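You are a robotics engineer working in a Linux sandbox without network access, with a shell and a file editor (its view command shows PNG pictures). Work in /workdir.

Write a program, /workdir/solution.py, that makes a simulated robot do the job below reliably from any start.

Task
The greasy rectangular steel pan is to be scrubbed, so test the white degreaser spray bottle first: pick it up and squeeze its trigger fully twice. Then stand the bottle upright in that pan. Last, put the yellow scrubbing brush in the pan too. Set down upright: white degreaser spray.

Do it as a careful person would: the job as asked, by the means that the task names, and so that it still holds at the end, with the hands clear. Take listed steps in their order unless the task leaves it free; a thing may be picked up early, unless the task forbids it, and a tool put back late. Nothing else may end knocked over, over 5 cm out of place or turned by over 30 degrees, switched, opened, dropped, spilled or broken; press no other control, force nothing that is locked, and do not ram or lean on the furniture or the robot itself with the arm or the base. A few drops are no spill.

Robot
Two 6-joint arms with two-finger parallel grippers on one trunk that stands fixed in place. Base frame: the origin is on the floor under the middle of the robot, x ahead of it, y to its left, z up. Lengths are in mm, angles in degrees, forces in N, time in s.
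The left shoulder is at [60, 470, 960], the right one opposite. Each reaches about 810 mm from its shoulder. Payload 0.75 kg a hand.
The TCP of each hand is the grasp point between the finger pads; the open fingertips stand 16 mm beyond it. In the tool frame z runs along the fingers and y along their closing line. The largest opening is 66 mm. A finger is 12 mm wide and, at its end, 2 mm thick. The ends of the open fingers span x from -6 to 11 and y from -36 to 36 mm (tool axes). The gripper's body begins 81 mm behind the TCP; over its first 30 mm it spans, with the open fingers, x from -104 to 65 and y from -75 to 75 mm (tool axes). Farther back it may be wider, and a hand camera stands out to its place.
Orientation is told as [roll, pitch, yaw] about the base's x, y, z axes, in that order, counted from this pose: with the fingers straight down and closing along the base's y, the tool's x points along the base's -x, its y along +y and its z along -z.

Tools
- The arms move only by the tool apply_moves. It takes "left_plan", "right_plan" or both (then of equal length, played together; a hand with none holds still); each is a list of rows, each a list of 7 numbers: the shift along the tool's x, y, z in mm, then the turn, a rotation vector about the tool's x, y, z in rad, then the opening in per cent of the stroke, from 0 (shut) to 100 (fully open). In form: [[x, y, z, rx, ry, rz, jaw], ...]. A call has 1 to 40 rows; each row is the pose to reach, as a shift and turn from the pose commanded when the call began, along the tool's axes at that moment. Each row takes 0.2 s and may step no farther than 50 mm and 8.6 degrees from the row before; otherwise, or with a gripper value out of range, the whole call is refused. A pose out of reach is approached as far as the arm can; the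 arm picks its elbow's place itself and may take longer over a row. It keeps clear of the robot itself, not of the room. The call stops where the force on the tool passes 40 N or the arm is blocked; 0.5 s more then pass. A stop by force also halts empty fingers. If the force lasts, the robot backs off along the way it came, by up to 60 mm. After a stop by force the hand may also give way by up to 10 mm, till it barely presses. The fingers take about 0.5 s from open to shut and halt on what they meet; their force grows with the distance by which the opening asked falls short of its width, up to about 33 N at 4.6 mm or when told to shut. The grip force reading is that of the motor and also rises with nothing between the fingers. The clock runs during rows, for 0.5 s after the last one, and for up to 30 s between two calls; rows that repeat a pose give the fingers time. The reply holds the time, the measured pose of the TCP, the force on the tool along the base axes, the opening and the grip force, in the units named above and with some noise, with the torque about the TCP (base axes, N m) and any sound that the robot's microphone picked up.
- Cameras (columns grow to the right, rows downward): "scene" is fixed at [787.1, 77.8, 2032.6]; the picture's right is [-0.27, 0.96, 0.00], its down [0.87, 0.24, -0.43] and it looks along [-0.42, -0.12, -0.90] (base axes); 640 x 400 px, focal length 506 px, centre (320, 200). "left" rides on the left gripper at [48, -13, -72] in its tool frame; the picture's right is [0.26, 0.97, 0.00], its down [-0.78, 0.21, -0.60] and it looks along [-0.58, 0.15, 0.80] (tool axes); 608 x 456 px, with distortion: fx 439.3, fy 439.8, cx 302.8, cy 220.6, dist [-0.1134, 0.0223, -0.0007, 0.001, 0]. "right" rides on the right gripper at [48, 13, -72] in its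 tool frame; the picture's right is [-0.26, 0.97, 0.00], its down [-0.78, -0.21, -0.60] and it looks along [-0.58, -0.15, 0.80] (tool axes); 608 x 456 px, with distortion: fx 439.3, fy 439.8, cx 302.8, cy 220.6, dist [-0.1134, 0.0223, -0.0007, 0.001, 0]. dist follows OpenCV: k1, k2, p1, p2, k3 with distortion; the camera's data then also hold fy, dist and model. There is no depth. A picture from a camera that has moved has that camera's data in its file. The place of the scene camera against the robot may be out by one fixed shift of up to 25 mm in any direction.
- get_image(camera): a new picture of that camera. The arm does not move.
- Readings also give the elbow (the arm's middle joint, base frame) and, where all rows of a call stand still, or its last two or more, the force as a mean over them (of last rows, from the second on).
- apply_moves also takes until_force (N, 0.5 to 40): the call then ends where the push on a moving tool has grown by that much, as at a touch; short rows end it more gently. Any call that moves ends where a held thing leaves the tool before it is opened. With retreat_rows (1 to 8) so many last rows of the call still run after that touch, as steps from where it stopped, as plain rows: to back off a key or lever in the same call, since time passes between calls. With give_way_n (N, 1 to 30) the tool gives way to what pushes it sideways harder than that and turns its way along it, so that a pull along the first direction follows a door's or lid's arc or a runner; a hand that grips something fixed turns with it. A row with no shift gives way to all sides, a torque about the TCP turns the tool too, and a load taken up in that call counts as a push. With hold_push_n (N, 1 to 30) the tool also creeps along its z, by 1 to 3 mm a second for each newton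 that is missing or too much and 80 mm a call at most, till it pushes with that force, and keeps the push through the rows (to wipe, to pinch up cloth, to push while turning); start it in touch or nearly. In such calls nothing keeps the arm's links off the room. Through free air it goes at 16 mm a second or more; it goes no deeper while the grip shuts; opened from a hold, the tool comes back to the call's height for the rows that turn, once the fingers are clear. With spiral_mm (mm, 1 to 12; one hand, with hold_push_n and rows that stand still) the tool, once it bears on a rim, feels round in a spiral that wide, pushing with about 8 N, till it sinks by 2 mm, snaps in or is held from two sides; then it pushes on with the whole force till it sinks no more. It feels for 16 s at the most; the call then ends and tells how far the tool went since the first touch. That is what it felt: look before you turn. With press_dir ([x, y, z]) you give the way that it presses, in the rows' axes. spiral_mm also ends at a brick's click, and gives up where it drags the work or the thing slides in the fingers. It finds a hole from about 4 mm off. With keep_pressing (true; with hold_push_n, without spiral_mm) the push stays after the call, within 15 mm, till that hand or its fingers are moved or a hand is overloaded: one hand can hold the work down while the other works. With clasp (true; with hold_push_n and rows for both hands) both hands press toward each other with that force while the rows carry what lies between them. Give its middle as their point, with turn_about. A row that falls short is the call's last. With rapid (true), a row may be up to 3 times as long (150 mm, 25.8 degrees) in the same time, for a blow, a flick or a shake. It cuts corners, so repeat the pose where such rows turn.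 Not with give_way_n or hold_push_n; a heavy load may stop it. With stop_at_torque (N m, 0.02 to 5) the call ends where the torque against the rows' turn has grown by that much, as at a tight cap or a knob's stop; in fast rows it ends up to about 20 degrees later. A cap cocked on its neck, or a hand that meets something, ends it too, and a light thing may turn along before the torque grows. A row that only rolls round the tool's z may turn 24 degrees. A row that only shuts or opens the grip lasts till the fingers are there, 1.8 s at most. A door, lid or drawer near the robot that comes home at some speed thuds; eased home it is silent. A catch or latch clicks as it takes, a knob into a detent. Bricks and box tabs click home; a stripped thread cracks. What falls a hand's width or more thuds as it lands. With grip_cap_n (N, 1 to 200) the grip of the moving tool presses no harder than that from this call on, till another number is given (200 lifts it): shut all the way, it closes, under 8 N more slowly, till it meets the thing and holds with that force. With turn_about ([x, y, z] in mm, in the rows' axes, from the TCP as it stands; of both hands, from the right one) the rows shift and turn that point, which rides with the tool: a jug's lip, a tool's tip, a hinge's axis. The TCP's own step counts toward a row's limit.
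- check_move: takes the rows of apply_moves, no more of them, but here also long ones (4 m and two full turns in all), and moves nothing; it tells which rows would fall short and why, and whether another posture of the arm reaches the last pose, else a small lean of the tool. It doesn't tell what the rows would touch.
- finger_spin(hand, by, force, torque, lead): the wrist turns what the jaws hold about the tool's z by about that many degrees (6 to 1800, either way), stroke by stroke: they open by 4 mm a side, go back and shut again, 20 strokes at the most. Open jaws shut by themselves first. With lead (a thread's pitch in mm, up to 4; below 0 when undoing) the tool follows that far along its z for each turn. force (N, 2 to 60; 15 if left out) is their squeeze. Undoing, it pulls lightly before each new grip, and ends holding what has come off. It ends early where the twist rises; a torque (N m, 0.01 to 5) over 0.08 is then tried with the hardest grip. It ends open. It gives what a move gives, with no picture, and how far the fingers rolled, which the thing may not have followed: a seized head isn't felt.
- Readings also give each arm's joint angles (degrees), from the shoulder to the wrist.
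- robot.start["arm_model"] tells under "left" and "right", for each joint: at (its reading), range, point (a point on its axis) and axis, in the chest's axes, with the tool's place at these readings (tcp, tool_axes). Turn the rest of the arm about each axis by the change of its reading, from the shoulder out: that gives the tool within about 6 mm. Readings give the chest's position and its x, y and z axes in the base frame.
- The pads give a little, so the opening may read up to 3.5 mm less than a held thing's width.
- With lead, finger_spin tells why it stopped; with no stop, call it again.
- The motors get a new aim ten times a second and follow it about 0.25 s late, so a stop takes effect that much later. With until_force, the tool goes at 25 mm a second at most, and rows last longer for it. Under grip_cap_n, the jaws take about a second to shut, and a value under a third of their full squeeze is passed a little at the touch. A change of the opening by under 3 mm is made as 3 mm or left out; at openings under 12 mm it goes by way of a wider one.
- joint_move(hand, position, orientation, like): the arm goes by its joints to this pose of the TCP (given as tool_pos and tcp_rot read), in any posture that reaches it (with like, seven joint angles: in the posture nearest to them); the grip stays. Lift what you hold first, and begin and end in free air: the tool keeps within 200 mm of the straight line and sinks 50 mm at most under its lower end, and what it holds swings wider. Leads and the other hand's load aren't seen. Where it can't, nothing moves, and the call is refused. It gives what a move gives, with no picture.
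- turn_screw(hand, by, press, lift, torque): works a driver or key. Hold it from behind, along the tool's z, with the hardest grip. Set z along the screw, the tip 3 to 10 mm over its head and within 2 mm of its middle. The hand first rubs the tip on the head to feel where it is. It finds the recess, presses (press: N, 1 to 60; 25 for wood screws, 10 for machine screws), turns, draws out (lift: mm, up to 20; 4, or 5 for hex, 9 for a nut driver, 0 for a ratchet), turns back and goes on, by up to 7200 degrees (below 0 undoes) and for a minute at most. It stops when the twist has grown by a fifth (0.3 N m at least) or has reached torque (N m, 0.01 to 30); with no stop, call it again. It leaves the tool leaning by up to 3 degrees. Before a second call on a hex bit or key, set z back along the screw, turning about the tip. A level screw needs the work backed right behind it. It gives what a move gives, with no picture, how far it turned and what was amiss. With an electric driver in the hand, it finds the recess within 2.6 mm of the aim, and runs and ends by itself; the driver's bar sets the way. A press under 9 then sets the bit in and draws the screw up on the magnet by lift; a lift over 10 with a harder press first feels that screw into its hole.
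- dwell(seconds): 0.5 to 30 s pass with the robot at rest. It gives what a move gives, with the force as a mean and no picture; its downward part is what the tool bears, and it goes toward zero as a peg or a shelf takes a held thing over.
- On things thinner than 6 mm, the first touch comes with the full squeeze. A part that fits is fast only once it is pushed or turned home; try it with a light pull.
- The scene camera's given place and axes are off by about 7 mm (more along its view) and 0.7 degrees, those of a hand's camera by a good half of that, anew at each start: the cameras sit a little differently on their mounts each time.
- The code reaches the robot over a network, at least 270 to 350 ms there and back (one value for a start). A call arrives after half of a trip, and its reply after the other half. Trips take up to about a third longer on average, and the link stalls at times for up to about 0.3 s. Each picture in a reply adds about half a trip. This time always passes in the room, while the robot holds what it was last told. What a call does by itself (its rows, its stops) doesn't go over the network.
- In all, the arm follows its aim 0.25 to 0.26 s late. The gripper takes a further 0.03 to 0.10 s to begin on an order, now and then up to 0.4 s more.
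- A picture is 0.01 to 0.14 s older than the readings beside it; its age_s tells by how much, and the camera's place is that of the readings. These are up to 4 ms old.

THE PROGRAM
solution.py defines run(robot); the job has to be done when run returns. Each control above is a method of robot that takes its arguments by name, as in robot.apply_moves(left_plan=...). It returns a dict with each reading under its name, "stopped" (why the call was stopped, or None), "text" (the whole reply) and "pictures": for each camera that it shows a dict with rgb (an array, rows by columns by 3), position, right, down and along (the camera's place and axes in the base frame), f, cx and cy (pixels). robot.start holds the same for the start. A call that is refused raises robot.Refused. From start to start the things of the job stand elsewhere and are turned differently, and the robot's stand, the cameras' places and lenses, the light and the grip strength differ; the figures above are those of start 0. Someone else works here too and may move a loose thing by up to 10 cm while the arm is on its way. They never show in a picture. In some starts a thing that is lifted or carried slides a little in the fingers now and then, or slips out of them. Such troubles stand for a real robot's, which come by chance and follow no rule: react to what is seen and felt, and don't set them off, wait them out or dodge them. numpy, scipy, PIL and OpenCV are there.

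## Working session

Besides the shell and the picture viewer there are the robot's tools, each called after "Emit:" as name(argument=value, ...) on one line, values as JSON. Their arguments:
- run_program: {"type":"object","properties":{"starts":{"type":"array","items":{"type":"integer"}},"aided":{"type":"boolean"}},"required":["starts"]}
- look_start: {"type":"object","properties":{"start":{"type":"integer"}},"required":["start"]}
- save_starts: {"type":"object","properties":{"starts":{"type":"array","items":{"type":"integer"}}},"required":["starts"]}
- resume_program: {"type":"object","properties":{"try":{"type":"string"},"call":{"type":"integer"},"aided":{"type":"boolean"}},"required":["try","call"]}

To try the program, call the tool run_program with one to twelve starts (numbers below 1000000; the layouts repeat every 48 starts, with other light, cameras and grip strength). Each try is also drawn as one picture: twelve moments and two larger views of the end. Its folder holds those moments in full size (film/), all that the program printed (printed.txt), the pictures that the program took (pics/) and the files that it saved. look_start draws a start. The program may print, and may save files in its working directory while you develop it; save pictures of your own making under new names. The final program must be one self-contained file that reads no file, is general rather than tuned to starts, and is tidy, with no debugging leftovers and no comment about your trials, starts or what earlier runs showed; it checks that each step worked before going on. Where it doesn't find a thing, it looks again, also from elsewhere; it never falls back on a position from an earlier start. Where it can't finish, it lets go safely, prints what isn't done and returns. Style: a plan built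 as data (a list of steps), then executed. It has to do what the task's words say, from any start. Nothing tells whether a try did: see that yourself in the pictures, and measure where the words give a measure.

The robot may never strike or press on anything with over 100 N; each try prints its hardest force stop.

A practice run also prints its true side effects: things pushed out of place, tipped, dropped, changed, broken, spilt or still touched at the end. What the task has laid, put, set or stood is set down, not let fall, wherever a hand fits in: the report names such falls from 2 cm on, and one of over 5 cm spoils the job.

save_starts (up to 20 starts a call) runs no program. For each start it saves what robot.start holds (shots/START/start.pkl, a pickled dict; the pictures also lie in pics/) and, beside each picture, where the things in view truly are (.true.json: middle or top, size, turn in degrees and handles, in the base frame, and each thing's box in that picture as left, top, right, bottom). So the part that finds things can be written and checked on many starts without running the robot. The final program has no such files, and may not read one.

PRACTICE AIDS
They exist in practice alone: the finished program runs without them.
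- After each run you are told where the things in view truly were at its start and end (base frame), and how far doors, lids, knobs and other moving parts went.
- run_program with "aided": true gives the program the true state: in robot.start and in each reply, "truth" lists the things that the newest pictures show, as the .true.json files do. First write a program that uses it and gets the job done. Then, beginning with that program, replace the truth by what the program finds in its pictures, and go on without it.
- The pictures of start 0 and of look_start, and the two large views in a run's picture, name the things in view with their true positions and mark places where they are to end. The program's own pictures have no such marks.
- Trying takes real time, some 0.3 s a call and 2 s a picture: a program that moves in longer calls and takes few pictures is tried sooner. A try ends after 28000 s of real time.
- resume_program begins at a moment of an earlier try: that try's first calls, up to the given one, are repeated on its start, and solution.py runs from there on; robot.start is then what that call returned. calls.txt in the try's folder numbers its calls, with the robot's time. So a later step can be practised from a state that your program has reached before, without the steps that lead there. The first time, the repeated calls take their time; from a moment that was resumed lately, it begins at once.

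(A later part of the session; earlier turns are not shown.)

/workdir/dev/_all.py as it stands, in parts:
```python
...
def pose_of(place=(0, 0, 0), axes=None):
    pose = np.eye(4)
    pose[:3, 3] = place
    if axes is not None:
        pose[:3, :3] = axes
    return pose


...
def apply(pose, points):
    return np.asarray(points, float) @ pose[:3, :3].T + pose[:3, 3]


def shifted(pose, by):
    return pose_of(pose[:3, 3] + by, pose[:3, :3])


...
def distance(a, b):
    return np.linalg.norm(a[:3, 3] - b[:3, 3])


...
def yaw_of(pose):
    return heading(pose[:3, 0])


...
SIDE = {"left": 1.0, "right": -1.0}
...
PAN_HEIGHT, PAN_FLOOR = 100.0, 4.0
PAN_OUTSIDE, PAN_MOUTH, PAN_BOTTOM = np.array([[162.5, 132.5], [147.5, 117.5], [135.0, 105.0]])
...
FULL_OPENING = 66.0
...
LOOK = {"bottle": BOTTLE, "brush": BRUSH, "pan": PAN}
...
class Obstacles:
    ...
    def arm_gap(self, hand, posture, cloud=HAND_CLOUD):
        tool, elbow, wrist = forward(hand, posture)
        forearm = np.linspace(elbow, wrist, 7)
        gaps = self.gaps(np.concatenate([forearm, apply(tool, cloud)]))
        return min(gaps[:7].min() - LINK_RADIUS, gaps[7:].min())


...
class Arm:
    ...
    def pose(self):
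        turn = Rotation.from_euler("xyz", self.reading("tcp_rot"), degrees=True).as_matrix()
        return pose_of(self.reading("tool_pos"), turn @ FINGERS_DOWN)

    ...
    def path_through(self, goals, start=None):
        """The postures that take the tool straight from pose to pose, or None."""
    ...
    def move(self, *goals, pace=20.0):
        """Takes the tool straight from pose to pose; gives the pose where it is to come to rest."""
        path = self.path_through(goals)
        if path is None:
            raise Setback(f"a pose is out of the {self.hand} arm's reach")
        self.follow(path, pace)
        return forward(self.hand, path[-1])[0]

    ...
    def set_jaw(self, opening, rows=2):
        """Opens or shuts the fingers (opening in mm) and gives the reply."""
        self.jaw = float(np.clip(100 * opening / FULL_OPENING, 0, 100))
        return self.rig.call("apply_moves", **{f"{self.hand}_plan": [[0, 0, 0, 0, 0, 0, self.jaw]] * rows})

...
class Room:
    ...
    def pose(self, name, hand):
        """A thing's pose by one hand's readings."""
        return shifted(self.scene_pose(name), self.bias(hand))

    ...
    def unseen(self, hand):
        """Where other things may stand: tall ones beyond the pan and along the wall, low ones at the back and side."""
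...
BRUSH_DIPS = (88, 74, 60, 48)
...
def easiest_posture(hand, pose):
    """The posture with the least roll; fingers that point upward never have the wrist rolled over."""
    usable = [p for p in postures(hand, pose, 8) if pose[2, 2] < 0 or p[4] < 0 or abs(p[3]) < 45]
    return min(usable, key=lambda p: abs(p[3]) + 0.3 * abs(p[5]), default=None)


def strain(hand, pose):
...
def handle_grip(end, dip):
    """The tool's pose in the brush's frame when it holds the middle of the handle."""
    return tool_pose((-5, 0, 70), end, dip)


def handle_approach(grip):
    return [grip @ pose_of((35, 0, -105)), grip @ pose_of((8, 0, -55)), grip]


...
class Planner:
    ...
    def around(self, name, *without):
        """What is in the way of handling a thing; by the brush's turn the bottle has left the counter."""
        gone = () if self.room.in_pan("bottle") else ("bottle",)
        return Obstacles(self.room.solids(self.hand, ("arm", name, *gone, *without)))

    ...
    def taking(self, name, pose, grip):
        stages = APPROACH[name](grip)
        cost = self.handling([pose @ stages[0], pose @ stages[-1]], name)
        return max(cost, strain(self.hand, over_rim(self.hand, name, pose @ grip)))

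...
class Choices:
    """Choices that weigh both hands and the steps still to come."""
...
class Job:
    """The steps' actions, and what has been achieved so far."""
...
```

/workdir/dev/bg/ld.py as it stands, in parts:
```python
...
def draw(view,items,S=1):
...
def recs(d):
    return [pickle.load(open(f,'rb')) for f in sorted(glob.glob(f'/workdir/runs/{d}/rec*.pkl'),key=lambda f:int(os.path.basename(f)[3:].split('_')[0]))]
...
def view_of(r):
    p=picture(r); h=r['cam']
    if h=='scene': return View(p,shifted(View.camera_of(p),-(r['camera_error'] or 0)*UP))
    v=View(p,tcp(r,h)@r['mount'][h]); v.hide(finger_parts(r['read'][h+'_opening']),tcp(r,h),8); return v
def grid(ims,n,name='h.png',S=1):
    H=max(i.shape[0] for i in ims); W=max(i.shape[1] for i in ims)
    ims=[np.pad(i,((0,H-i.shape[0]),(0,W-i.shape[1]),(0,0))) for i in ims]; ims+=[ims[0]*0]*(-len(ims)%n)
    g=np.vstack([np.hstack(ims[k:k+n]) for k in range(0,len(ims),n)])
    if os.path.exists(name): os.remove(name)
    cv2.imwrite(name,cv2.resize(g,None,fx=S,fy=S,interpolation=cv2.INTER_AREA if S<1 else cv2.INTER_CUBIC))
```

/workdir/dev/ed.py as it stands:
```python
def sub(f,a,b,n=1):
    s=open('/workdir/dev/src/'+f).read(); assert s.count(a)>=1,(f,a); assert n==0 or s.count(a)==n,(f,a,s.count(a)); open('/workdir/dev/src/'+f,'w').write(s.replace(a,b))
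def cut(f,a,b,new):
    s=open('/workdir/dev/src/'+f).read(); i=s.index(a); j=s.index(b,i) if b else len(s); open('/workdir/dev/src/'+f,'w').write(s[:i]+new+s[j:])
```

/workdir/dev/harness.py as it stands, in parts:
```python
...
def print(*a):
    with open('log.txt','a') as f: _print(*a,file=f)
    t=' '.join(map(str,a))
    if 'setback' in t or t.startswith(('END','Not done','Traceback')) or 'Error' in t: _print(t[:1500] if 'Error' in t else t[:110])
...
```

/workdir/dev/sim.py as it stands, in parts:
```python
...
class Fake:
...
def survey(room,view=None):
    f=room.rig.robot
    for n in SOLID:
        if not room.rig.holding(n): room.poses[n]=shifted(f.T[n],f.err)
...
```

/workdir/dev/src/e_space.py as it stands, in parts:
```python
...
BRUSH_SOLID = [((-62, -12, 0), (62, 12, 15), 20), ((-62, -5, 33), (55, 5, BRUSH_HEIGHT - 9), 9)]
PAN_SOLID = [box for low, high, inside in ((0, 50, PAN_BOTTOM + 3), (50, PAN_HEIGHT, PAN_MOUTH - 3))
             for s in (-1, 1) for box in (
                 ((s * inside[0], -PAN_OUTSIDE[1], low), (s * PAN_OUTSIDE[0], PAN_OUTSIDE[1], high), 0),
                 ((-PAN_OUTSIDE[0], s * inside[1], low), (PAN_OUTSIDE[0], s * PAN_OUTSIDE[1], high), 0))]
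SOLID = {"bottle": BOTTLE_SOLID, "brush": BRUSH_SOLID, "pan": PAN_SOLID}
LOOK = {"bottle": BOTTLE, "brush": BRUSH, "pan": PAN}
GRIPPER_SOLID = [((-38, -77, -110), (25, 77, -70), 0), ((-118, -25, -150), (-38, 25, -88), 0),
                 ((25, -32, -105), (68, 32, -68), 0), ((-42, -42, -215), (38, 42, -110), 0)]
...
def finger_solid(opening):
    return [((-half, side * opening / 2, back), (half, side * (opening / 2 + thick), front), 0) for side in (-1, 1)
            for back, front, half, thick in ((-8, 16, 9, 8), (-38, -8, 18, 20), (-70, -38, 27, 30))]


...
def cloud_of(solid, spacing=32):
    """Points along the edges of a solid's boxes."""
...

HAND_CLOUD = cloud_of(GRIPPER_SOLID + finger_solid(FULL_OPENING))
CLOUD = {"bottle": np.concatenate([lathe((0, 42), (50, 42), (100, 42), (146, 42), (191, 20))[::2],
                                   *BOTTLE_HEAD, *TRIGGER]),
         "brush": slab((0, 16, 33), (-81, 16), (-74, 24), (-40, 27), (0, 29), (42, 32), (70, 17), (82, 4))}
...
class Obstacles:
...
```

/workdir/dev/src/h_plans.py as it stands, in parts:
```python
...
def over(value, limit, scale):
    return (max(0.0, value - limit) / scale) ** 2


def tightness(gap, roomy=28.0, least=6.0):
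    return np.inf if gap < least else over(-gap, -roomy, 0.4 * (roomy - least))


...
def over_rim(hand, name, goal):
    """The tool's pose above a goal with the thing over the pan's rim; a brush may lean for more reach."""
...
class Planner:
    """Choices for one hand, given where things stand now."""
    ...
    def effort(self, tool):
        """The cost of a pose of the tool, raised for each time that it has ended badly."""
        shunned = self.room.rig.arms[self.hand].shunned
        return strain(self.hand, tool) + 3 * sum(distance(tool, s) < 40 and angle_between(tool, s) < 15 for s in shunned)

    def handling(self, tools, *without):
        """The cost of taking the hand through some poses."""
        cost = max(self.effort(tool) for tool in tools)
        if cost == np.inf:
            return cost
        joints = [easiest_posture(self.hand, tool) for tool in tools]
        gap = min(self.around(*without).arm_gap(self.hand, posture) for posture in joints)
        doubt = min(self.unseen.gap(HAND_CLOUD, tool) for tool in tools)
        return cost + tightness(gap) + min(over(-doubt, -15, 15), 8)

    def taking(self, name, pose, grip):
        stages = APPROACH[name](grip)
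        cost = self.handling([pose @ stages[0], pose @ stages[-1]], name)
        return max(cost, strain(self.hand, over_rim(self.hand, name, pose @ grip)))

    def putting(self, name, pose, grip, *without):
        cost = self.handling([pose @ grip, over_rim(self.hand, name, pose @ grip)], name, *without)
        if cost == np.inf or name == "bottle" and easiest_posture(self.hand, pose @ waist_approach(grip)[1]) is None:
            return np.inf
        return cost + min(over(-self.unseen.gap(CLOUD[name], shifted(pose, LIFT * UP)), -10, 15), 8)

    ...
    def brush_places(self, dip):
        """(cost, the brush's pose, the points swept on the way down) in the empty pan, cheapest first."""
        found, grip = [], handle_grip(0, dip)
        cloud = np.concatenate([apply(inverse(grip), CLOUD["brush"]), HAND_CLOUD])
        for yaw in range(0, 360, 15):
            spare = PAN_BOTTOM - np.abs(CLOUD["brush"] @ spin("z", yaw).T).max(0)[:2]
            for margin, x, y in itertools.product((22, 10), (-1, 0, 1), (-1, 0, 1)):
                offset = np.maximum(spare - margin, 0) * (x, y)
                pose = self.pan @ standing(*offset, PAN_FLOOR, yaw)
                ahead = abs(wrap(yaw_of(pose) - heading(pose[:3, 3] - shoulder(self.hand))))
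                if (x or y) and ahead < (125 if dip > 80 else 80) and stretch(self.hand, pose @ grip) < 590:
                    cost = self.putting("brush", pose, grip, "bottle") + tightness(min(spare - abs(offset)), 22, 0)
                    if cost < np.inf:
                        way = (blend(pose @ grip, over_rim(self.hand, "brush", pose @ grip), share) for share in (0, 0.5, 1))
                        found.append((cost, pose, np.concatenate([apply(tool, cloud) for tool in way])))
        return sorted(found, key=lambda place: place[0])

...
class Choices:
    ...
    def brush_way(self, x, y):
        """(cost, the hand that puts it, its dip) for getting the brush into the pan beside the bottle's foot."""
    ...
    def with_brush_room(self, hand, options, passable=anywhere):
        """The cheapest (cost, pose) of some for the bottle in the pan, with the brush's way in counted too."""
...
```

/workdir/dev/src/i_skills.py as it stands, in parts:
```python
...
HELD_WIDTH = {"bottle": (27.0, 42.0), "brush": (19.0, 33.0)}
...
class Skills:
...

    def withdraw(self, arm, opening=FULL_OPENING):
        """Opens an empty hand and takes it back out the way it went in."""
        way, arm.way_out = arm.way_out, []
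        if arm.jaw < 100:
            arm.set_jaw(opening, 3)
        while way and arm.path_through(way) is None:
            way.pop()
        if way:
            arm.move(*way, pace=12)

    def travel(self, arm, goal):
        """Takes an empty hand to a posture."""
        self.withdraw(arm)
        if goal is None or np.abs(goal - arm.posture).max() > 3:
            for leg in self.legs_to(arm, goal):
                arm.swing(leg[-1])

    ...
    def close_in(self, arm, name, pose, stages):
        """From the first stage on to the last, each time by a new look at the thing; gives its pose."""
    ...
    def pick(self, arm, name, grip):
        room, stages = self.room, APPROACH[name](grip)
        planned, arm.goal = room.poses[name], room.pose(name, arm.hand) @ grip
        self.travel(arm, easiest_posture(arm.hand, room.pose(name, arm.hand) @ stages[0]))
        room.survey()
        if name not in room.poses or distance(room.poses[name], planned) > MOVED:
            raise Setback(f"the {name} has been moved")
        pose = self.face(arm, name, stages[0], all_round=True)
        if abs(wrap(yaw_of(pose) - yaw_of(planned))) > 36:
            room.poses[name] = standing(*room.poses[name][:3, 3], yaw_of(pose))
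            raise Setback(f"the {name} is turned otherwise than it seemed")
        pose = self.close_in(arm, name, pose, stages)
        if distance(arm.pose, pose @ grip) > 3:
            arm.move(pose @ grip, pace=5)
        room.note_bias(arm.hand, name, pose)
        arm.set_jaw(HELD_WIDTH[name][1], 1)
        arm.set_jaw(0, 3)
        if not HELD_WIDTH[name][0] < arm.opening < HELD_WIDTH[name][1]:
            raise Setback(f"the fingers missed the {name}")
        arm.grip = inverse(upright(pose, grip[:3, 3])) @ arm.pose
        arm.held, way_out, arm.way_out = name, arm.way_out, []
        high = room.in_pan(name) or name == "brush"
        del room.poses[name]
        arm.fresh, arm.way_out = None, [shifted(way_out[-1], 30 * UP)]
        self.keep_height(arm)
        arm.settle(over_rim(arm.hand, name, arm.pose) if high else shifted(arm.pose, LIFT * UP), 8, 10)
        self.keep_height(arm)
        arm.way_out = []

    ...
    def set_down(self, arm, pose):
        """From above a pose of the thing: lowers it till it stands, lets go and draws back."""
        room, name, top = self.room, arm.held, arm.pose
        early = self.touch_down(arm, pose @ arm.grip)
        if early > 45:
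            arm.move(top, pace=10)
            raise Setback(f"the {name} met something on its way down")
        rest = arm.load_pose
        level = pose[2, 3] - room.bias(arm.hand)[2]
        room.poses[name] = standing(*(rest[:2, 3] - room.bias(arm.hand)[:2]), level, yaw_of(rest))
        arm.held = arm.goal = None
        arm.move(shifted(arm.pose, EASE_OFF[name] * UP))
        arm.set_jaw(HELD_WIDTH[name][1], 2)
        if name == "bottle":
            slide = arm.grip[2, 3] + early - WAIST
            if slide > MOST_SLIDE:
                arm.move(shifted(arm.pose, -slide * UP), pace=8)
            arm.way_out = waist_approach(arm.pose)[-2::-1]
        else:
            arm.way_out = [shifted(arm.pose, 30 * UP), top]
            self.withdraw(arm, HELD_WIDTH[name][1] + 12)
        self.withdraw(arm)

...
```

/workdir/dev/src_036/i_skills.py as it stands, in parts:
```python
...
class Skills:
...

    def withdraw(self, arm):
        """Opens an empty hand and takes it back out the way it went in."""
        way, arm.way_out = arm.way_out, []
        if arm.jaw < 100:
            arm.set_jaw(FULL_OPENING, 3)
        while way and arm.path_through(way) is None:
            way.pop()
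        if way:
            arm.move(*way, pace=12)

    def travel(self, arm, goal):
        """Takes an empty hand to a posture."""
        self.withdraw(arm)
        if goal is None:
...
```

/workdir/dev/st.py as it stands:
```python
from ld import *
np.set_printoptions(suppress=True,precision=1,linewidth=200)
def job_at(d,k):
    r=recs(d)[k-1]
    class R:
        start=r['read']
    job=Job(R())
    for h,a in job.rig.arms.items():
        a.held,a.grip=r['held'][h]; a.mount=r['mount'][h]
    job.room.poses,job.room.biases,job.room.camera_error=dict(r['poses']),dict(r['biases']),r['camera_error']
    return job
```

Emit:
run_program(starts=[2028,2052,4048,4052,4054,4057,4058,4059,4061,4063,4065,4069], aided=true)

```text
start 2028: the program ran to its end; ended at 316 s after 158 calls; force stops 1, the hardest at 40 N; side effects: none; picture: runs/041_start2028/film.png
truly, at the start (base frame, mm): white degreaser spray middle [543.0, -190.0, 1010.0], turned -24.0 degrees; degreaser trigger middle [512.0, -177.0, 1120.0], turned to -0.0 degrees (shut 0.0, open 22.0); gastro pan top [435.0, 106.0, 859.0], turned -154.0 degrees; scrubbing brush middle [444.0, -433.0, 897.0], turned 159.0 degrees; steam pan middle [435.0, 106.0, 905.0], turned -154.0 degrees; sponge middle [700.0, 455.0, 871.0]
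truly, at the end (base frame, mm): white degreaser spray middle [503.0, 102.0, 1014.0], turned -21.0 degrees; degreaser trigger middle [472.0, 114.0, 1124.0], turned to -0.0 degrees (shut 0.0, open 22.0); scrubbing brush middle [398.0, 61.0, 901.0], turned -107.0 degrees; steam pan middle [435.0, 106.0, 905.0], turned -154.0 degrees
truly, parts that move: degreaser trigger turns from 0 (shut) to 22 (open) degrees: -0 at the start, -0 to 22 on the way, -0 at the end; dish soap pump slides from 0 (shut) to 20 (open) mm: -0 at the start, -0 to -0 on the way, -0 at the end; utensil drawer slides from 0 (shut) to 400 (open) mm: 0 at the start, 0 to 0 on the way, 0 at the end; sanitiser pump slides from 0 (shut) to 20 (open) mm: -0 at the start, -0 to -0 on the way, -0 at the end
  setback: a move was stopped: stopped in row 6 (right hand): the force on the tool passed its limit at 40 N (
  setback: the brush has been moved
END calls 158 pics 54 t 315.4 cpu 40

start 2052: the program ran to its end; ended at 462 s after 218 calls; force stops 0; side effects: none; picture: runs/041_start2052/film.png
truly, at the start (base frame, mm): white degreaser spray middle [681.0, -189.0, 1010.0], turned -32.0 degrees; degreaser trigger middle [653.0, -171.0, 1120.0], turned to -0.0 degrees (shut 0.0, open 22.0); gastro pan top [509.0, 89.0, 859.0], turned 9.0 degrees; scrubbing brush middle [437.0, -190.0, 897.0], turned -71.0 degrees; steam pan middle [509.0, 89.0, 905.0], turned 9.0 degrees
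truly, at the end (base frame, mm): white degreaser spray middle [572.0, 59.0, 1014.0], turned -52.0 degrees; degreaser trigger middle [551.0, 86.0, 1124.0], turned to -0.0 degrees (shut 0.0, open 22.0); gastro pan top [509.0, 89.0, 859.0], turned 9.0 degrees; scrubbing brush middle [463.0, 119.0, 901.0], turned -155.0 degrees; steam pan middle [509.0, 89.0, 905.0], turned 9.0 degrees
truly, parts that move: degreaser trigger turns from 0 (shut) to 22 (open) degrees: -0 at the start, -0 to 22 on the way, -0 at the end; sanitiser pump slides from 0 (shut) to 20 (open) mm: -0 at the start, -0 to -0 on the way, -0 at the end; dish soap pump slides from 0 (shut) to 20 (open) mm: -0 at the start, -0 to -0 on the way, -0 at the end; utensil drawer slides from 0 (shut) to 400 (open) mm: 0 at the start, 0 to 0 on the way, 0 at the end
END calls 217 pics 62 t 461.5 cpu 45

start 4048: the program ran to its end; ended at 308 s after 146 calls; force stops 0; side effects: none; picture: runs/041_start4048/film.png
truly, at the start (base frame, mm): white degreaser spray middle [601.0, -289.0, 1010.0], turned -17.0 degrees; degreaser trigger middle [569.0, -280.0, 1120.0], turned to -0.0 degrees (shut 0.0, open 22.0); gastro pan top [433.0, 65.0, 859.0], turned -85.0 degrees; scrubbing brush middle [363.0, -207.0, 897.0], turned 24.0 degrees; steam pan middle [433.0, 65.0, 905.0], turned -85.0 degrees; baked-on ramekin middle [541.0, -700.0, 878.0], turned -90.0 degrees; sponge middle [750.0, 455.0, 871.0]
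truly, at the end (base frame, mm): white degreaser spray middle [370.0, 122.0, 1014.0], turned 19.0 degrees; degreaser trigger middle [338.0, 111.0, 1124.0], turned to -0.0 degrees (shut 0.0, open 22.0); gastro pan top [433.0, 65.0, 859.0], turned -85.0 degrees; scrubbing brush middle [418.0, 12.0, 901.0], turned 52.0 degrees; steam pan middle [433.0, 65.0, 905.0], turned -85.0 degrees
truly, parts that move: degreaser trigger turns from 0 (shut) to 22 (open) degrees: -0 at the start, -0 to 22 on the way, -0 at the end; sanitiser pump slides from 0 (shut) to 20 (open) mm: -0 at the start, -0 to -0 on the way, -0 at the end; utensil drawer slides from 0 (shut) to 400 (open) mm: 0 at the start, 0 to 0 on the way, 0 at the end; dish soap pump slides from 0 (shut) to 20 (open) mm: -0 at the start, -0 to -0 on the way, -0 at the end
END calls 146 pics 44 t 307.0 cpu 32

start 4052: the program ran to its end; ended at 287 s after 143 calls; force stops 0; side effects: none; picture: runs/041_start4052/film.png
truly, at the start (base frame, mm): white degreaser spray middle [650.0, -361.0, 1010.0], turned -127.0 degrees; degreaser trigger middle [670.0, -334.0, 1120.0], turned to -0.0 degrees (shut 0.0, open 22.0); gastro pan top [462.0, 90.0, 859.0], turned -3.0 degrees; scrubbing brush middle [466.0, -271.0, 897.0], turned -15.0 degrees; steam pan middle [462.0, 90.0, 905.0], turned -3.0 degrees; sponge middle [750.0, 455.0, 871.0]
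truly, at the end (base frame, mm): white degreaser spray middle [531.0, 38.0, 1014.0], turned -50.0 degrees; degreaser trigger middle [510.0, 64.0, 1124.0], turned to -0.0 degrees (shut 0.0, open 22.0); gastro pan top [462.0, 90.0, 859.0], turned -3.0 degrees; scrubbing brush middle [405.0, 86.0, 901.0], turned 56.0 degrees; steam pan middle [462.0, 90.0, 905.0], turned -3.0 degrees
truly, parts that move: degreaser trigger turns from 0 (shut) to 22 (open) degrees: -0 at the start, -0 to 22 on the way, -0 at the end; sanitiser pump slides from 0 (shut) to 20 (open) mm: -0 at the start, -0 to -0 on the way, -0 at the end; dish soap pump slides from 0 (shut) to 20 (open) mm: -0 at the start, -0 to -0 on the way, -0 at the end; utensil drawer slides from 0 (shut) to 400 (open) mm: 0 at the start, 0 to 0 on the way, 0 at the end; towel drawer slides from 0 (shut) to 400 (open) mm: 0 at the start, 0 to 0 on the way, 0 at the end
END calls 143 pics 44 t 285.9 cpu 29

start 4054: the program ran to its end; ended at 326 s after 151 calls; force stops 0; side effects: none; picture: runs/041_start4054/film.png
truly, at the start (base frame, mm): white degreaser spray middle [493.0, -243.0, 1010.0], turned -159.0 degrees; degreaser trigger middle [524.0, -231.0, 1120.0], turned to -0.0 degrees (shut 0.0, open 22.0); gastro pan top [380.0, -8.0, 859.0], turned -3.0 degrees; scrubbing brush middle [435.0, -374.0, 897.0], turned 161.0 degrees; steam pan middle [380.0, -8.0, 905.0], turned -3.0 degrees
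truly, at the end (base frame, mm): white degreaser spray middle [465.0, 45.0, 1014.0], turned -91.0 degrees; degreaser trigger middle [466.0, 78.0, 1124.0], turned to -0.0 degrees (shut 0.0, open 22.0); gastro pan top [380.0, -8.0, 859.0], turned -3.0 degrees; scrubbing brush middle [336.0, -30.0, 901.0], turned -65.0 degrees; steam pan middle [380.0, -8.0, 905.0], turned -3.0 degrees
truly, parts that move: degreaser trigger turns from 0 (shut) to 22 (open) degrees: -0 at the start, -0 to 22 on the way, -0 at the end; dish soap pump slides from 0 (shut) to 20 (open) mm: -0 at the start, -0 to -0 on the way, -0 at the end; utensil drawer slides from 0 (shut) to 400 (open) mm: 0 at the start, 0 to 0 on the way, 0 at the end; sanitiser pump slides from 0 (shut) to 20 (open) mm: -0 at the start, -0 to -0 on the way, -0 at the end; towel drawer slides from 0 (shut) to 400 (open) mm: 0 at the start, 0 to 0 on the way, 0 at the end
END calls 151 pics 46 t 325.0 cpu 32

start 4057: the program ran to its end; ended at 346 s after 154 calls; force stops 0; side effects: none; picture: runs/041_start4057/film.png
truly, at the start (base frame, mm): white degreaser spray middle [448.0, -166.0, 1010.0], turned 164.0 degrees; degreaser trigger middle [480.0, -175.0, 1120.0], turned to -0.0 degrees (shut 0.0, open 22.0); gastro pan top [378.0, 116.0, 859.0], turned -103.0 degrees; scrubbing brush middle [425.0, -325.0, 897.0], turned 81.0 degrees; steam pan middle [378.0, 116.0, 905.0], turned -103.0 degrees; carrot end middle [590.0, -125.0, 863.0], turned -10.0 degrees; carrot end middle [630.0, -140.0, 863.0], turned -90.0 degrees; carrot end middle [655.0, -180.0, 863.0], turned -50.0 degrees
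truly, at the end (base frame, mm): white degreaser spray middle [348.0, 182.0, 1014.0], turned -152.0 degrees; degreaser trigger middle [377.0, 197.0, 1124.0], turned to -0.0 degrees (shut 0.0, open 22.0); gastro pan top [378.0, 116.0, 859.0], turned -103.0 degrees; scrubbing brush middle [408.0, 80.0, 901.0], turned 58.0 degrees; steam pan middle [378.0, 116.0, 905.0], turned -103.0 degrees; baked-on ramekin middle [485.0, -650.0, 878.0], turned -90.0 degrees
truly, parts that move: degreaser trigger turns from 0 (shut) to 22 (open) degrees: -0 at the start, -0 to 22 on the way, -0 at the end; utensil drawer slides from 0 (shut) to 400 (open) mm: 0 at the start, 0 to 0 on the way, 0 at the end; dish soap pump slides from 0 (shut) to 20 (open) mm: -0 at the start, -0 to -0 on the way, -0 at the end
END calls 154 pics 46 t 344.9 cpu 37

start 4058: the program ran to its end; ended at 409 s after 195 calls; force stops 0; side effects: none; picture: runs/041_start4058/film.png
truly, at the start (base frame, mm): white degreaser spray middle [517.0, -212.0, 1010.0], turned 31.0 degrees; degreaser trigger middle [488.0, -229.0, 1120.0], turned to -0.0 degrees (shut 0.0, open 22.0); gastro pan top [455.0, 51.0, 859.0], turned 88.0 degrees; scrubbing brush middle [391.0, -412.0, 897.0], turned -171.0 degrees; steam pan middle [455.0, 51.0, 905.0], turned 88.0 degrees; sponge middle [700.0, 505.0, 871.0]
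truly, at the end (base frame, mm): white degreaser spray middle [390.0, 130.0, 1014.0], turned -57.0 degrees; degreaser trigger middle [372.0, 158.0, 1124.0], turned to -0.0 degrees (shut 0.0, open 22.0); gastro pan top [455.0, 51.0, 859.0], turned 88.0 degrees; scrubbing brush middle [418.0, -8.0, 901.0], turned -135.0 degrees; steam pan middle [455.0, 51.0, 905.0], turned 88.0 degrees
truly, parts that move: degreaser trigger turns from 0 (shut) to 22 (open) degrees: -0 at the start, -0 to 22 on the way, -0 at the end; sanitiser pump slides from 0 (shut) to 20 (open) mm: -0 at the start, -0 to -0 on the way, -0 at the end; dish soap pump slides from 0 (shut) to 20 (open) mm: -0 at the start, -0 to -0 on the way, -0 at the end; utensil drawer slides from 0 (shut) to 400 (open) mm: 0 at the start, 0 to 0 on the way, 0 at the end; towel drawer slides from 0 (shut) to 400 (open) mm: 0 at the start, 0 to 0 on the way, 0 at the end
END calls 195 pics 60 t 408.6 cpu 43

start 4059: the program ran to its end; ended at 260 s after 126 calls; force stops 0; side effects: none; picture: runs/041_start4059/film.png
truly, at the start (base frame, mm): white degreaser spray middle [556.0, -312.0, 1010.0], turned -14.0 degrees; degreaser trigger middle [523.0, -304.0, 1120.0], turned to -0.0 degrees (shut 0.0, open 22.0); gastro pan top [419.0, 103.0, 859.0], turned 31.0 degrees; scrubbing brush middle [374.0, -196.0, 897.0], turned -15.0 degrees; steam pan middle [419.0, 103.0, 905.0], turned 31.0 degrees
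truly, at the end (base frame, mm): white degreaser spray middle [498.0, 104.0, 1014.0], turned -29.0 degrees; degreaser trigger middle [468.0, 120.0, 1124.0], turned to -0.0 degrees (shut 0.0, open 22.0); gastro pan top [419.0, 103.0, 859.0], turned 31.0 degrees; scrubbing brush middle [381.0, -128.0, 897.0], turned -15.0 degrees; steam pan middle [419.0, 103.0, 905.0], turned 31.0 degrees
truly, parts that move: degreaser trigger turns from 0 (shut) to 22 (open) degrees: -0 at the start, -0 to 22 on the way, -0 at the end; sanitiser pump slides from 0 (shut) to 20 (open) mm: -0 at the start, -0 to -0 on the way, -0 at the end; utensil drawer slides from 0 (shut) to 400 (open) mm: 0 at the start, 0 to 0 on the way, 0 at the end; dish soap pump slides from 0 (shut) to 20 (open) mm: -0 at the start, -0 to -0 on the way, -0 at the end
  setback: the brush has been moved
  setback: no hand can bring the brush into the pan
  setback: no hand can bring the brush into the pan
  setback: no hand can bring the brush into the pan
  setback: no hand can bring the brush into the pan
  setback: no hand can bring the brush into the pan
  setback: no hand can bring the brush into the pan
  setback: no hand can bring the brush into the pan
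  setback: no hand can bring the brush into the pan
Not done: pick up the brush; put the brush in the pan; take the hands clear and look the work over
END calls 126 pics 47 t 246.4 cpu 39

start 4061: the program ran to its end; ended at 297 s after 143 calls; force stops 0; side effects: none; picture: runs/041_start4061/film.png
truly, at the start (base frame, mm): white degreaser spray middle [602.0, -294.0, 1010.0], turned 168.0 degrees; gastro pan top [498.0, 54.0, 859.0], turned 93.0 degrees; scrubbing brush middle [423.0, -245.0, 897.0], turned -116.0 degrees; steam pan middle [498.0, 54.0, 905.0], turned 93.0 degrees
truly, at the end (base frame, mm): white degreaser spray middle [460.0, 127.0, 1014.0], turned -133.0 degrees; degreaser trigger middle [483.0, 151.0, 1124.0], turned to -0.0 degrees (shut 0.0, open 22.0); gastro pan top [498.0, 54.0, 859.0], turned 93.0 degrees; scrubbing brush middle [488.0, -9.0, 901.0], turned -146.0 degrees; steam pan middle [498.0, 54.0, 905.0], turned 93.0 degrees
truly, parts that move: sanitiser pump slides from 0 (shut) to 20 (open) mm: -0 at the start, -0 to -0 on the way, -0 at the end; dish soap pump slides from 0 (shut) to 20 (open) mm: -0 at the start, -0 to -0 on the way, -0 at the end; utensil drawer slides from 0 (shut) to 400 (open) mm: 0 at the start, 0 to 0 on the way, 0 at the end; degreaser trigger turns from 0 (shut) to 22 (open) degrees: -0 at the start, -0 to 22 on the way, -0 at the end; towel drawer slides from 0 (shut) to 400 (open) mm: 0 at the start, 0 to 0 on the way, 0 at the end
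END calls 143 pics 44 t 296.7 cpu 26

start 4063: the program ran to its end; ended at 317 s after 152 calls; force stops 0; side effects: none; picture: runs/041_start4063/film.png
truly, at the start (base frame, mm): white degreaser spray middle [506.0, -173.0, 1010.0], turned -165.0 degrees; degreaser trigger middle [539.0, -165.0, 1120.0], turned to -0.0 degrees (shut 0.0, open 22.0); gastro pan top [400.0, 113.0, 859.0], turned 8.0 degrees; scrubbing brush middle [320.0, -240.0, 897.0], turned 97.0 degrees; steam pan middle [400.0, 113.0, 905.0], turned 8.0 degrees; sponge middle [700.0, 505.0, 871.0]
truly, at the end (base frame, mm): white degreaser spray middle [493.0, 76.0, 1014.0], turned -148.0 degrees; degreaser trigger middle [522.0, 93.0, 1124.0], turned to -0.0 degrees (shut 0.0, open 22.0); gastro pan top [400.0, 113.0, 859.0], turned 8.0 degrees; scrubbing brush middle [347.0, 103.0, 901.0], turned 69.0 degrees; steam pan middle [400.0, 113.0, 905.0], turned 8.0 degrees
truly, parts that move: degreaser trigger turns from 0 (shut) to 22 (open) degrees: -0 at the start, -0 to 22 on the way, -0 at the end; utensil drawer slides from 0 (shut) to 400 (open) mm: 0 at the start, 0 to 0 on the way, 0 at the end; dish soap pump slides from 0 (shut) to 20 (open) mm: -0 at the start, -0 to -0 on the way, -0 at the end
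  setback: the brush has been moved
END calls 152 pics 47 t 316.7 cpu 38

start 4065: the program ran to its end; ended at 395 s after 189 calls; force stops 0; side effects: none; picture: runs/041_start4065/film.png
truly, at the start (base frame, mm): white degreaser spray middle [631.0, -234.0, 1010.0], turned 164.0 degrees; degreaser trigger middle [664.0, -243.0, 1120.0], turned to -0.0 degrees (shut 0.0, open 22.0); gastro pan top [434.0, 195.0, 859.0], turned 4.0 degrees; scrubbing brush middle [440.0, -220.0, 897.0], turned -80.0 degrees; steam pan middle [434.0, 195.0, 905.0], turned 4.0 degrees; baked-on ramekin middle [592.0, -600.0, 878.0], turned -90.0 degrees
truly, at the end (base frame, mm): white degreaser spray middle [364.0, 140.0, 1014.0], turned -141.0 degrees; degreaser trigger middle [390.0, 161.0, 1124.0], turned to -0.0 degrees (shut 0.0, open 22.0); gastro pan top [434.0, 195.0, 859.0], turned 4.0 degrees; scrubbing brush middle [512.0, 215.0, 901.0], turned 110.0 degrees; steam pan middle [434.0, 195.0, 905.0], turned 4.0 degrees
truly, parts that move: degreaser trigger turns from 0 (shut) to 22 (open) degrees: -0 at the start, -0 to 22 on the way, -0 at the end; utensil drawer slides from 0 (shut) to 400 (open) mm: 0 at the start, 0 to 0 on the way, 0 at the end; sanitiser pump slides from 0 (shut) to 20 (open) mm: -0 at the start, -0 to -0 on the way, -0 at the end; dish soap pump slides from 0 (shut) to 20 (open) mm: -0 at the start, -0 to -0 on the way, -0 at the end
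END calls 189 pics 51 t 394.1 cpu 32

start 4069: the program ran to its end; ended at 368 s after 180 calls; force stops 0; side effects: none; picture: runs/041_start4069/film.png
truly, at the start (base frame, mm): white degreaser spray middle [440.0, -225.0, 1010.0], turned 41.0 degrees; degreaser trigger middle [415.0, -248.0, 1120.0], turned to -0.0 degrees (shut 0.0, open 22.0); gastro pan top [390.0, 150.0, 859.0], turned -172.0 degrees; scrubbing brush middle [361.0, -368.0, 897.0], turned 26.0 degrees; steam pan middle [390.0, 150.0, 905.0], turned -172.0 degrees
truly, at the end (base frame, mm): white degreaser spray middle [463.0, 154.0, 1014.0], turned 112.0 degrees; degreaser trigger middle [475.0, 123.0, 1124.0], turned to -0.0 degrees (shut 0.0, open 22.0); gastro pan top [390.0, 150.0, 859.0], turned -172.0 degrees; scrubbing brush middle [341.0, 153.0, 901.0], turned 69.0 degrees; steam pan middle [390.0, 150.0, 905.0], turned -172.0 degrees
truly, parts that move: degreaser trigger turns from 0 (shut) to 22 (open) degrees: -0 at the start, -0 to 22 on the way, -0 at the end; sanitiser pump slides from 0 (shut) to 20 (open) mm: -0 at the start, -0 to -0 on the way, -0 at the end; utensil drawer slides from 0 (shut) to 400 (open) mm: 0 at the start, 0 to 0 on the way, 0 at the end; dish soap pump slides from 0 (shut) to 20 (open) mm: -0 at the start, -0 to -0 on the way, -0 at the end
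END calls 180 pics 55 t 367.0 cpu 43
```

```bash
cd /workdir/dev; grep -v "TEXT\|bottle sc" ../runs/041_start4059/log.txt | sed -n '18,32p' | cut -c1-200; cat > t12.py <<'E'
from st import *
d='041_start4059'; job=job_at(d,45); job.squeezes=2; ch=Choices(job.room); room=job.room
for h in SIDE:
  pl=ch.planners[h]; pose=room.pose('brush',h)
  for dip in BRUSH_DIPS:
    for end in (0,180):
        g=handle_grip(end,dip); st=handle_approach(g); tools=[pose@st[0],pose@st[-1]]
        js=[easiest_posture(h,t) for t in tools]
        print(h,dip,end,[round(strain(h,t),1) for t in tools],[j is not None and round(pl.around('brush').arm_gap(h,j)) for j in js],pl.taking('brush',pose,g))
r=recs(d)[44]; v=view_of(r); grid([draw(v,[(LOOK[n].parts,p) for n,p in room.poses.items()],2)[200:700,300:1000]],1)
E
python t12.py
```

```text
stand the bottle upright in the pan
   [80 t178] #30 survey brush [ 358. -211.  855.] -15 err [-15.6 -15.5] pan [404.  90. 855.] 31 err [-15.  -13.2]
   [84 t190] carried to [474.4 114.1 993.7] yaw 170 err 1.8 open 30.9 q [ 57.  38.  50.  53.  -8. -53.]
   [85 t190] #33 survey brush [ 358. -211.  855.] -15 err [-15.6 -15.5] pan [404.  90. 855.] 31 err [-15.  -13.2]
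   [85 t190] over pan sc 0.76 seen 0.58 bias [ 2.3 12.8 -0.3] believed [ 64.2 -25.1 139. ] true [487.8 112.  988. ] yaw 153 tilt 2 inpan [ 63.6 -27.7 133. ]
   [87 t193] #34 survey brush [ 358. -211.  855.] -15 err [-15.6 -15.5] pan [404.  90. 855.] 31 err [-15.  -13.2]
   [87 t193] over pan sc 0.79 seen 0.43 bias [ 2.3 12.8 -0.3] believed [ 68.5 -35.9 141. ] true [497.8 104.  990. ] yaw 153 tilt 2 inpan [ 68.1 -39.7 135. ]
   [99 t214] touch 8.0 xy [-1.5  0. ] open 30.9 true [502.7  96.8 859. ] yaw 151 tilt 2 inpan [ 68.6 -48.4   4. ]
   [108 t231] #37 survey bottle [489.  89. 859.] 149 err [-15.1 -12.2] brush [ 358. -211.  855.] -15 err [-15.7 -15.4] pan [404.  90. 855.] 31 err [-15.  -13.1]
pick up the brush
   [108 t231] pick right brush bearing 0 dip 60
   [113 t240] #38 survey bottle [489.  89. 859.] 149 err [-15.1 -12.1] brush [ 364. -152.  855.] -15 err [-17.1 -23.8] pan [404.  90. 855.] 31 err [-15.  -13.1]
  setback: the brush has been moved
   [118 t246] #39 survey bottle [489.  89. 859.] 149 err [-15.2 -12.1] brush [ 366. -143.  855.] -15 err [-15.3 -14.9] pan [404.  90. 855.] 31 err [-15.  -13.1]
pick up the brush
left 88 0 [inf, inf] [False, False] inf
left 88 180 [inf, inf] [False, False] inf
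left 74 0 [inf, inf] [False, False] inf
left 74 180 [inf, inf] [False, False] inf
left 60 0 [inf, inf] [False, False] inf
left 60 180 [inf, inf] [False, False] inf
left 48 0 [np.float64(1.2), inf] [27, -7] inf
left 48 180 [inf, inf] [False, False] inf
right 88 0 [np.float64(0.0), 0.0] [57, -6] inf
right 88 180 [np.float64(0.4), np.float64(0.1)] [68, -6] inf
right 74 0 [0.0, 0.0] [45, -7] inf
right 74 180 [np.float64(2.7), np.float64(0.3)] [70, -4] inf
right 60 0 [0.0, 0.0] [33, -7] inf
right 60 180 [inf, np.float64(0.4)] [False, -1] inf
right 48 0 [np.float64(0.1), np.float64(0.0)] [27, -7] inf
right 48 180 [inf, np.float64(0.7)] [False, 1] inf
```

View /workdir/dev/h.png

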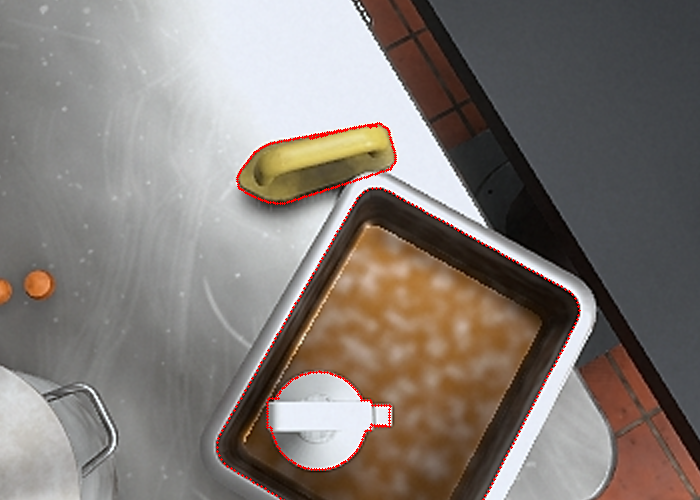

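```bash
cd /workdir/dev; python - <<'E'
from ed import *
f='e_space.py'
sub(f,'''PAN_SOLID = [box for low, high, inside in ((0, 50, PAN_BOTTOM + 3), (50, PAN_HEIGHT, PAN_MOUTH - 3))
             for s in (-1, 1) for box in (
                 ((s * inside[0], -PAN_OUTSIDE[1], low), (s * PAN_OUTSIDE[0], PAN_OUTSIDE[1], high), 0),
                 ((-PAN_OUTSIDE[0], s * inside[1], low), (PAN_OUTSIDE[0], s * PAN_OUTSIDE[1], high), 0))]
''','''PAN_SOLID = [box for low, high, inside in ((0, 50, PAN_BOTTOM + 3), (50, PAN_HEIGHT, PAN_MOUTH - 3))
             for s in (-1, 1) for box in (
                 ((s * inside[0], 10 - PAN_OUTSIDE[1], low), (s * PAN_OUTSIDE[0], PAN_OUTSIDE[1] - 10, high), 0),
                 ((10 - PAN_OUTSIDE[0], s * inside[1], low), (PAN_OUTSIDE[0] - 10, s * PAN_OUTSIDE[1], high), 0))]
''')
sub(f,'''HAND_CLOUD = cloud_of(GRIPPER_SOLID + finger_solid(FULL_OPENING))
''','''NARROW_OPENING = 45.0       # enough for the brush's handle, where room is short
HAND_CLOUD, NARROW_CLOUD = (cloud_of(GRIPPER_SOLID + finger_solid(width)) for width in (FULL_OPENING, NARROW_OPENING))
''')
f='h_plans.py'
cut(f,'    def handling(self','    def taking','''    def handling(self, tools, least, name, *without):
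        """The cost of taking the hand through some poses at a thing, no nearer than `least` to anything else."""
        cost = max(self.effort(tool) for tool in tools)
        if cost == np.inf:
            return cost
        around, cloud = self.around(name, *without), NARROW_CLOUD if name == "brush" else HAND_CLOUD
        gap = min(around.arm_gap(self.hand, easiest_posture(self.hand, tool), cloud) for tool in tools)
        doubt = min(self.unseen.gap(cloud, tool) for tool in tools)
        return cost + tightness(gap, 28, -np.inf if gap > least else np.inf) + min(over(-doubt, -15, 15), 8)

''')
sub(f,"cost + tightness(gap, 28, -np.inf if gap > least else np.inf) + min(over(-doubt, -15, 15), 8)","cost + over(-gap, -28, 9) + min(over(-doubt, -15, 15), 8) if gap > least else np.inf")
sub(f,"self.handling([pose @ stages[0], pose @ stages[-1]], name)","self.handling([pose @ stages[0], pose @ stages[-1]], -4 if name == \"brush\" else 6, name)")
sub(f,"over_rim(self.hand, name, pose @ grip)], name, *without)","over_rim(self.hand, name, pose @ grip)], 6, name, *without)")
sub(f,"def tightness(gap, roomy=28.0, least=6.0):","def tightness(gap, roomy, least):")
sub(f,"CLOUD[\"brush\"]), HAND_CLOUD])","CLOUD[\"brush\"]), NARROW_CLOUD])")
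f='i_skills.py'
sub(f,'''        pose = self.close_in(arm, name, pose, stages)
        if distance(arm.pose, pose @ grip) > 3:''','''        if name == "brush" and Planner(room, arm.hand).around(name).gap(HAND_CLOUD, pose @ grip) < 14:
            arm.set_jaw(NARROW_OPENING)
        pose = self.close_in(arm, name, pose, stages)
        if distance(arm.pose, pose @ grip) > 3:''')
sub(f,"            self.withdraw(arm, HELD_WIDTH[name][1] + 12)\n","")
cut(f,'    def withdraw(self','    def travel','''    def withdraw(self, arm):
        """Opens an empty hand and takes it back out the way it went in."""
        way, arm.way_out = arm.way_out, []
        if arm.jaw < 100:
            arm.set_jaw(NARROW_OPENING if arm.pose[2, 2] < -0.6 else FULL_OPENING, 3)
        while way and arm.path_through(way) is None:
            way.pop()
        if way:
            arm.move(*way, pace=12)
        if arm.jaw < 100:
            arm.set_jaw(FULL_OPENING)

''')
E
cat > t_mv.py <<'E'
from sim import *
from st import *
rng=np.random.default_rng(int(sys.argv[1])); bad=0; n=0; costs=[]
for seed in range(int(sys.argv[1]),48,2):
    f=Fake(seed,False); job=Job(f); room=job.room; room.survey()
    ch=Choices(room); h=min(SIDE,key=ch.bottle_place)
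    c,P=ch.with_brush_room(h,[(c,pose_of(p)) for c,p,_,m in ch.planners[h].bottle_places]); room.poses['bottle']=P
    O=Obstacles([(PAN_SOLID,f.T['pan']),f.pot]); foot=P[:2,3]
    for j in range(14):
        a=rng.uniform(0,6.3); N=shifted(f.T['brush'],rng.uniform(50,100)*np.array([np.cos(a),np.sin(a),0]))
        if O.gap(CLOUD['brush'],N)<8 or apply(N,CLOUD['brush'])[:,0].min()<230: continue
        room.poses['brush']=N
        for m in (Choices.brush_way,Choices.brush_fetch,Planner.brush_grip): m.cache_clear()
        w=ch.brush_way(*foot); n+=1; costs.append(w[0])
        if w[0]>28: print(seed,N[:3,3],round(yaw_of(N)),'gap',round(O.gap(CLOUD['brush'],N)),w,round(c,1),flush=True)
    for c in (Planner,Choices):
        for m in vars(c).values():
            if hasattr(m,'cache_clear'): m.cache_clear()
print(n,np.isinf(costs).sum(),np.percentile(np.minimum(costs,99),[50,90,97]))
E
python -c "import ld"; (python t_mv.py 0 > s0.txt 2>&1 &); python t_mv.py 1 > s1.txt 2>&1; sleep 15; cat s0.txt s1.txt
```

```text
280 0 [4.3 6.2 8.3]
45 [489.9 -71.2 855. ] 126 gap 13 (inf, None, None) 7.3
45 [ 489.6 -115.6  855. ] 126 gap 57 (inf, None, None) 7.3
45 [490.7 -73.2 855. ] 126 gap 15 (inf, None, None) 7.3
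264 3 [4.5 8.5 9.4]
```

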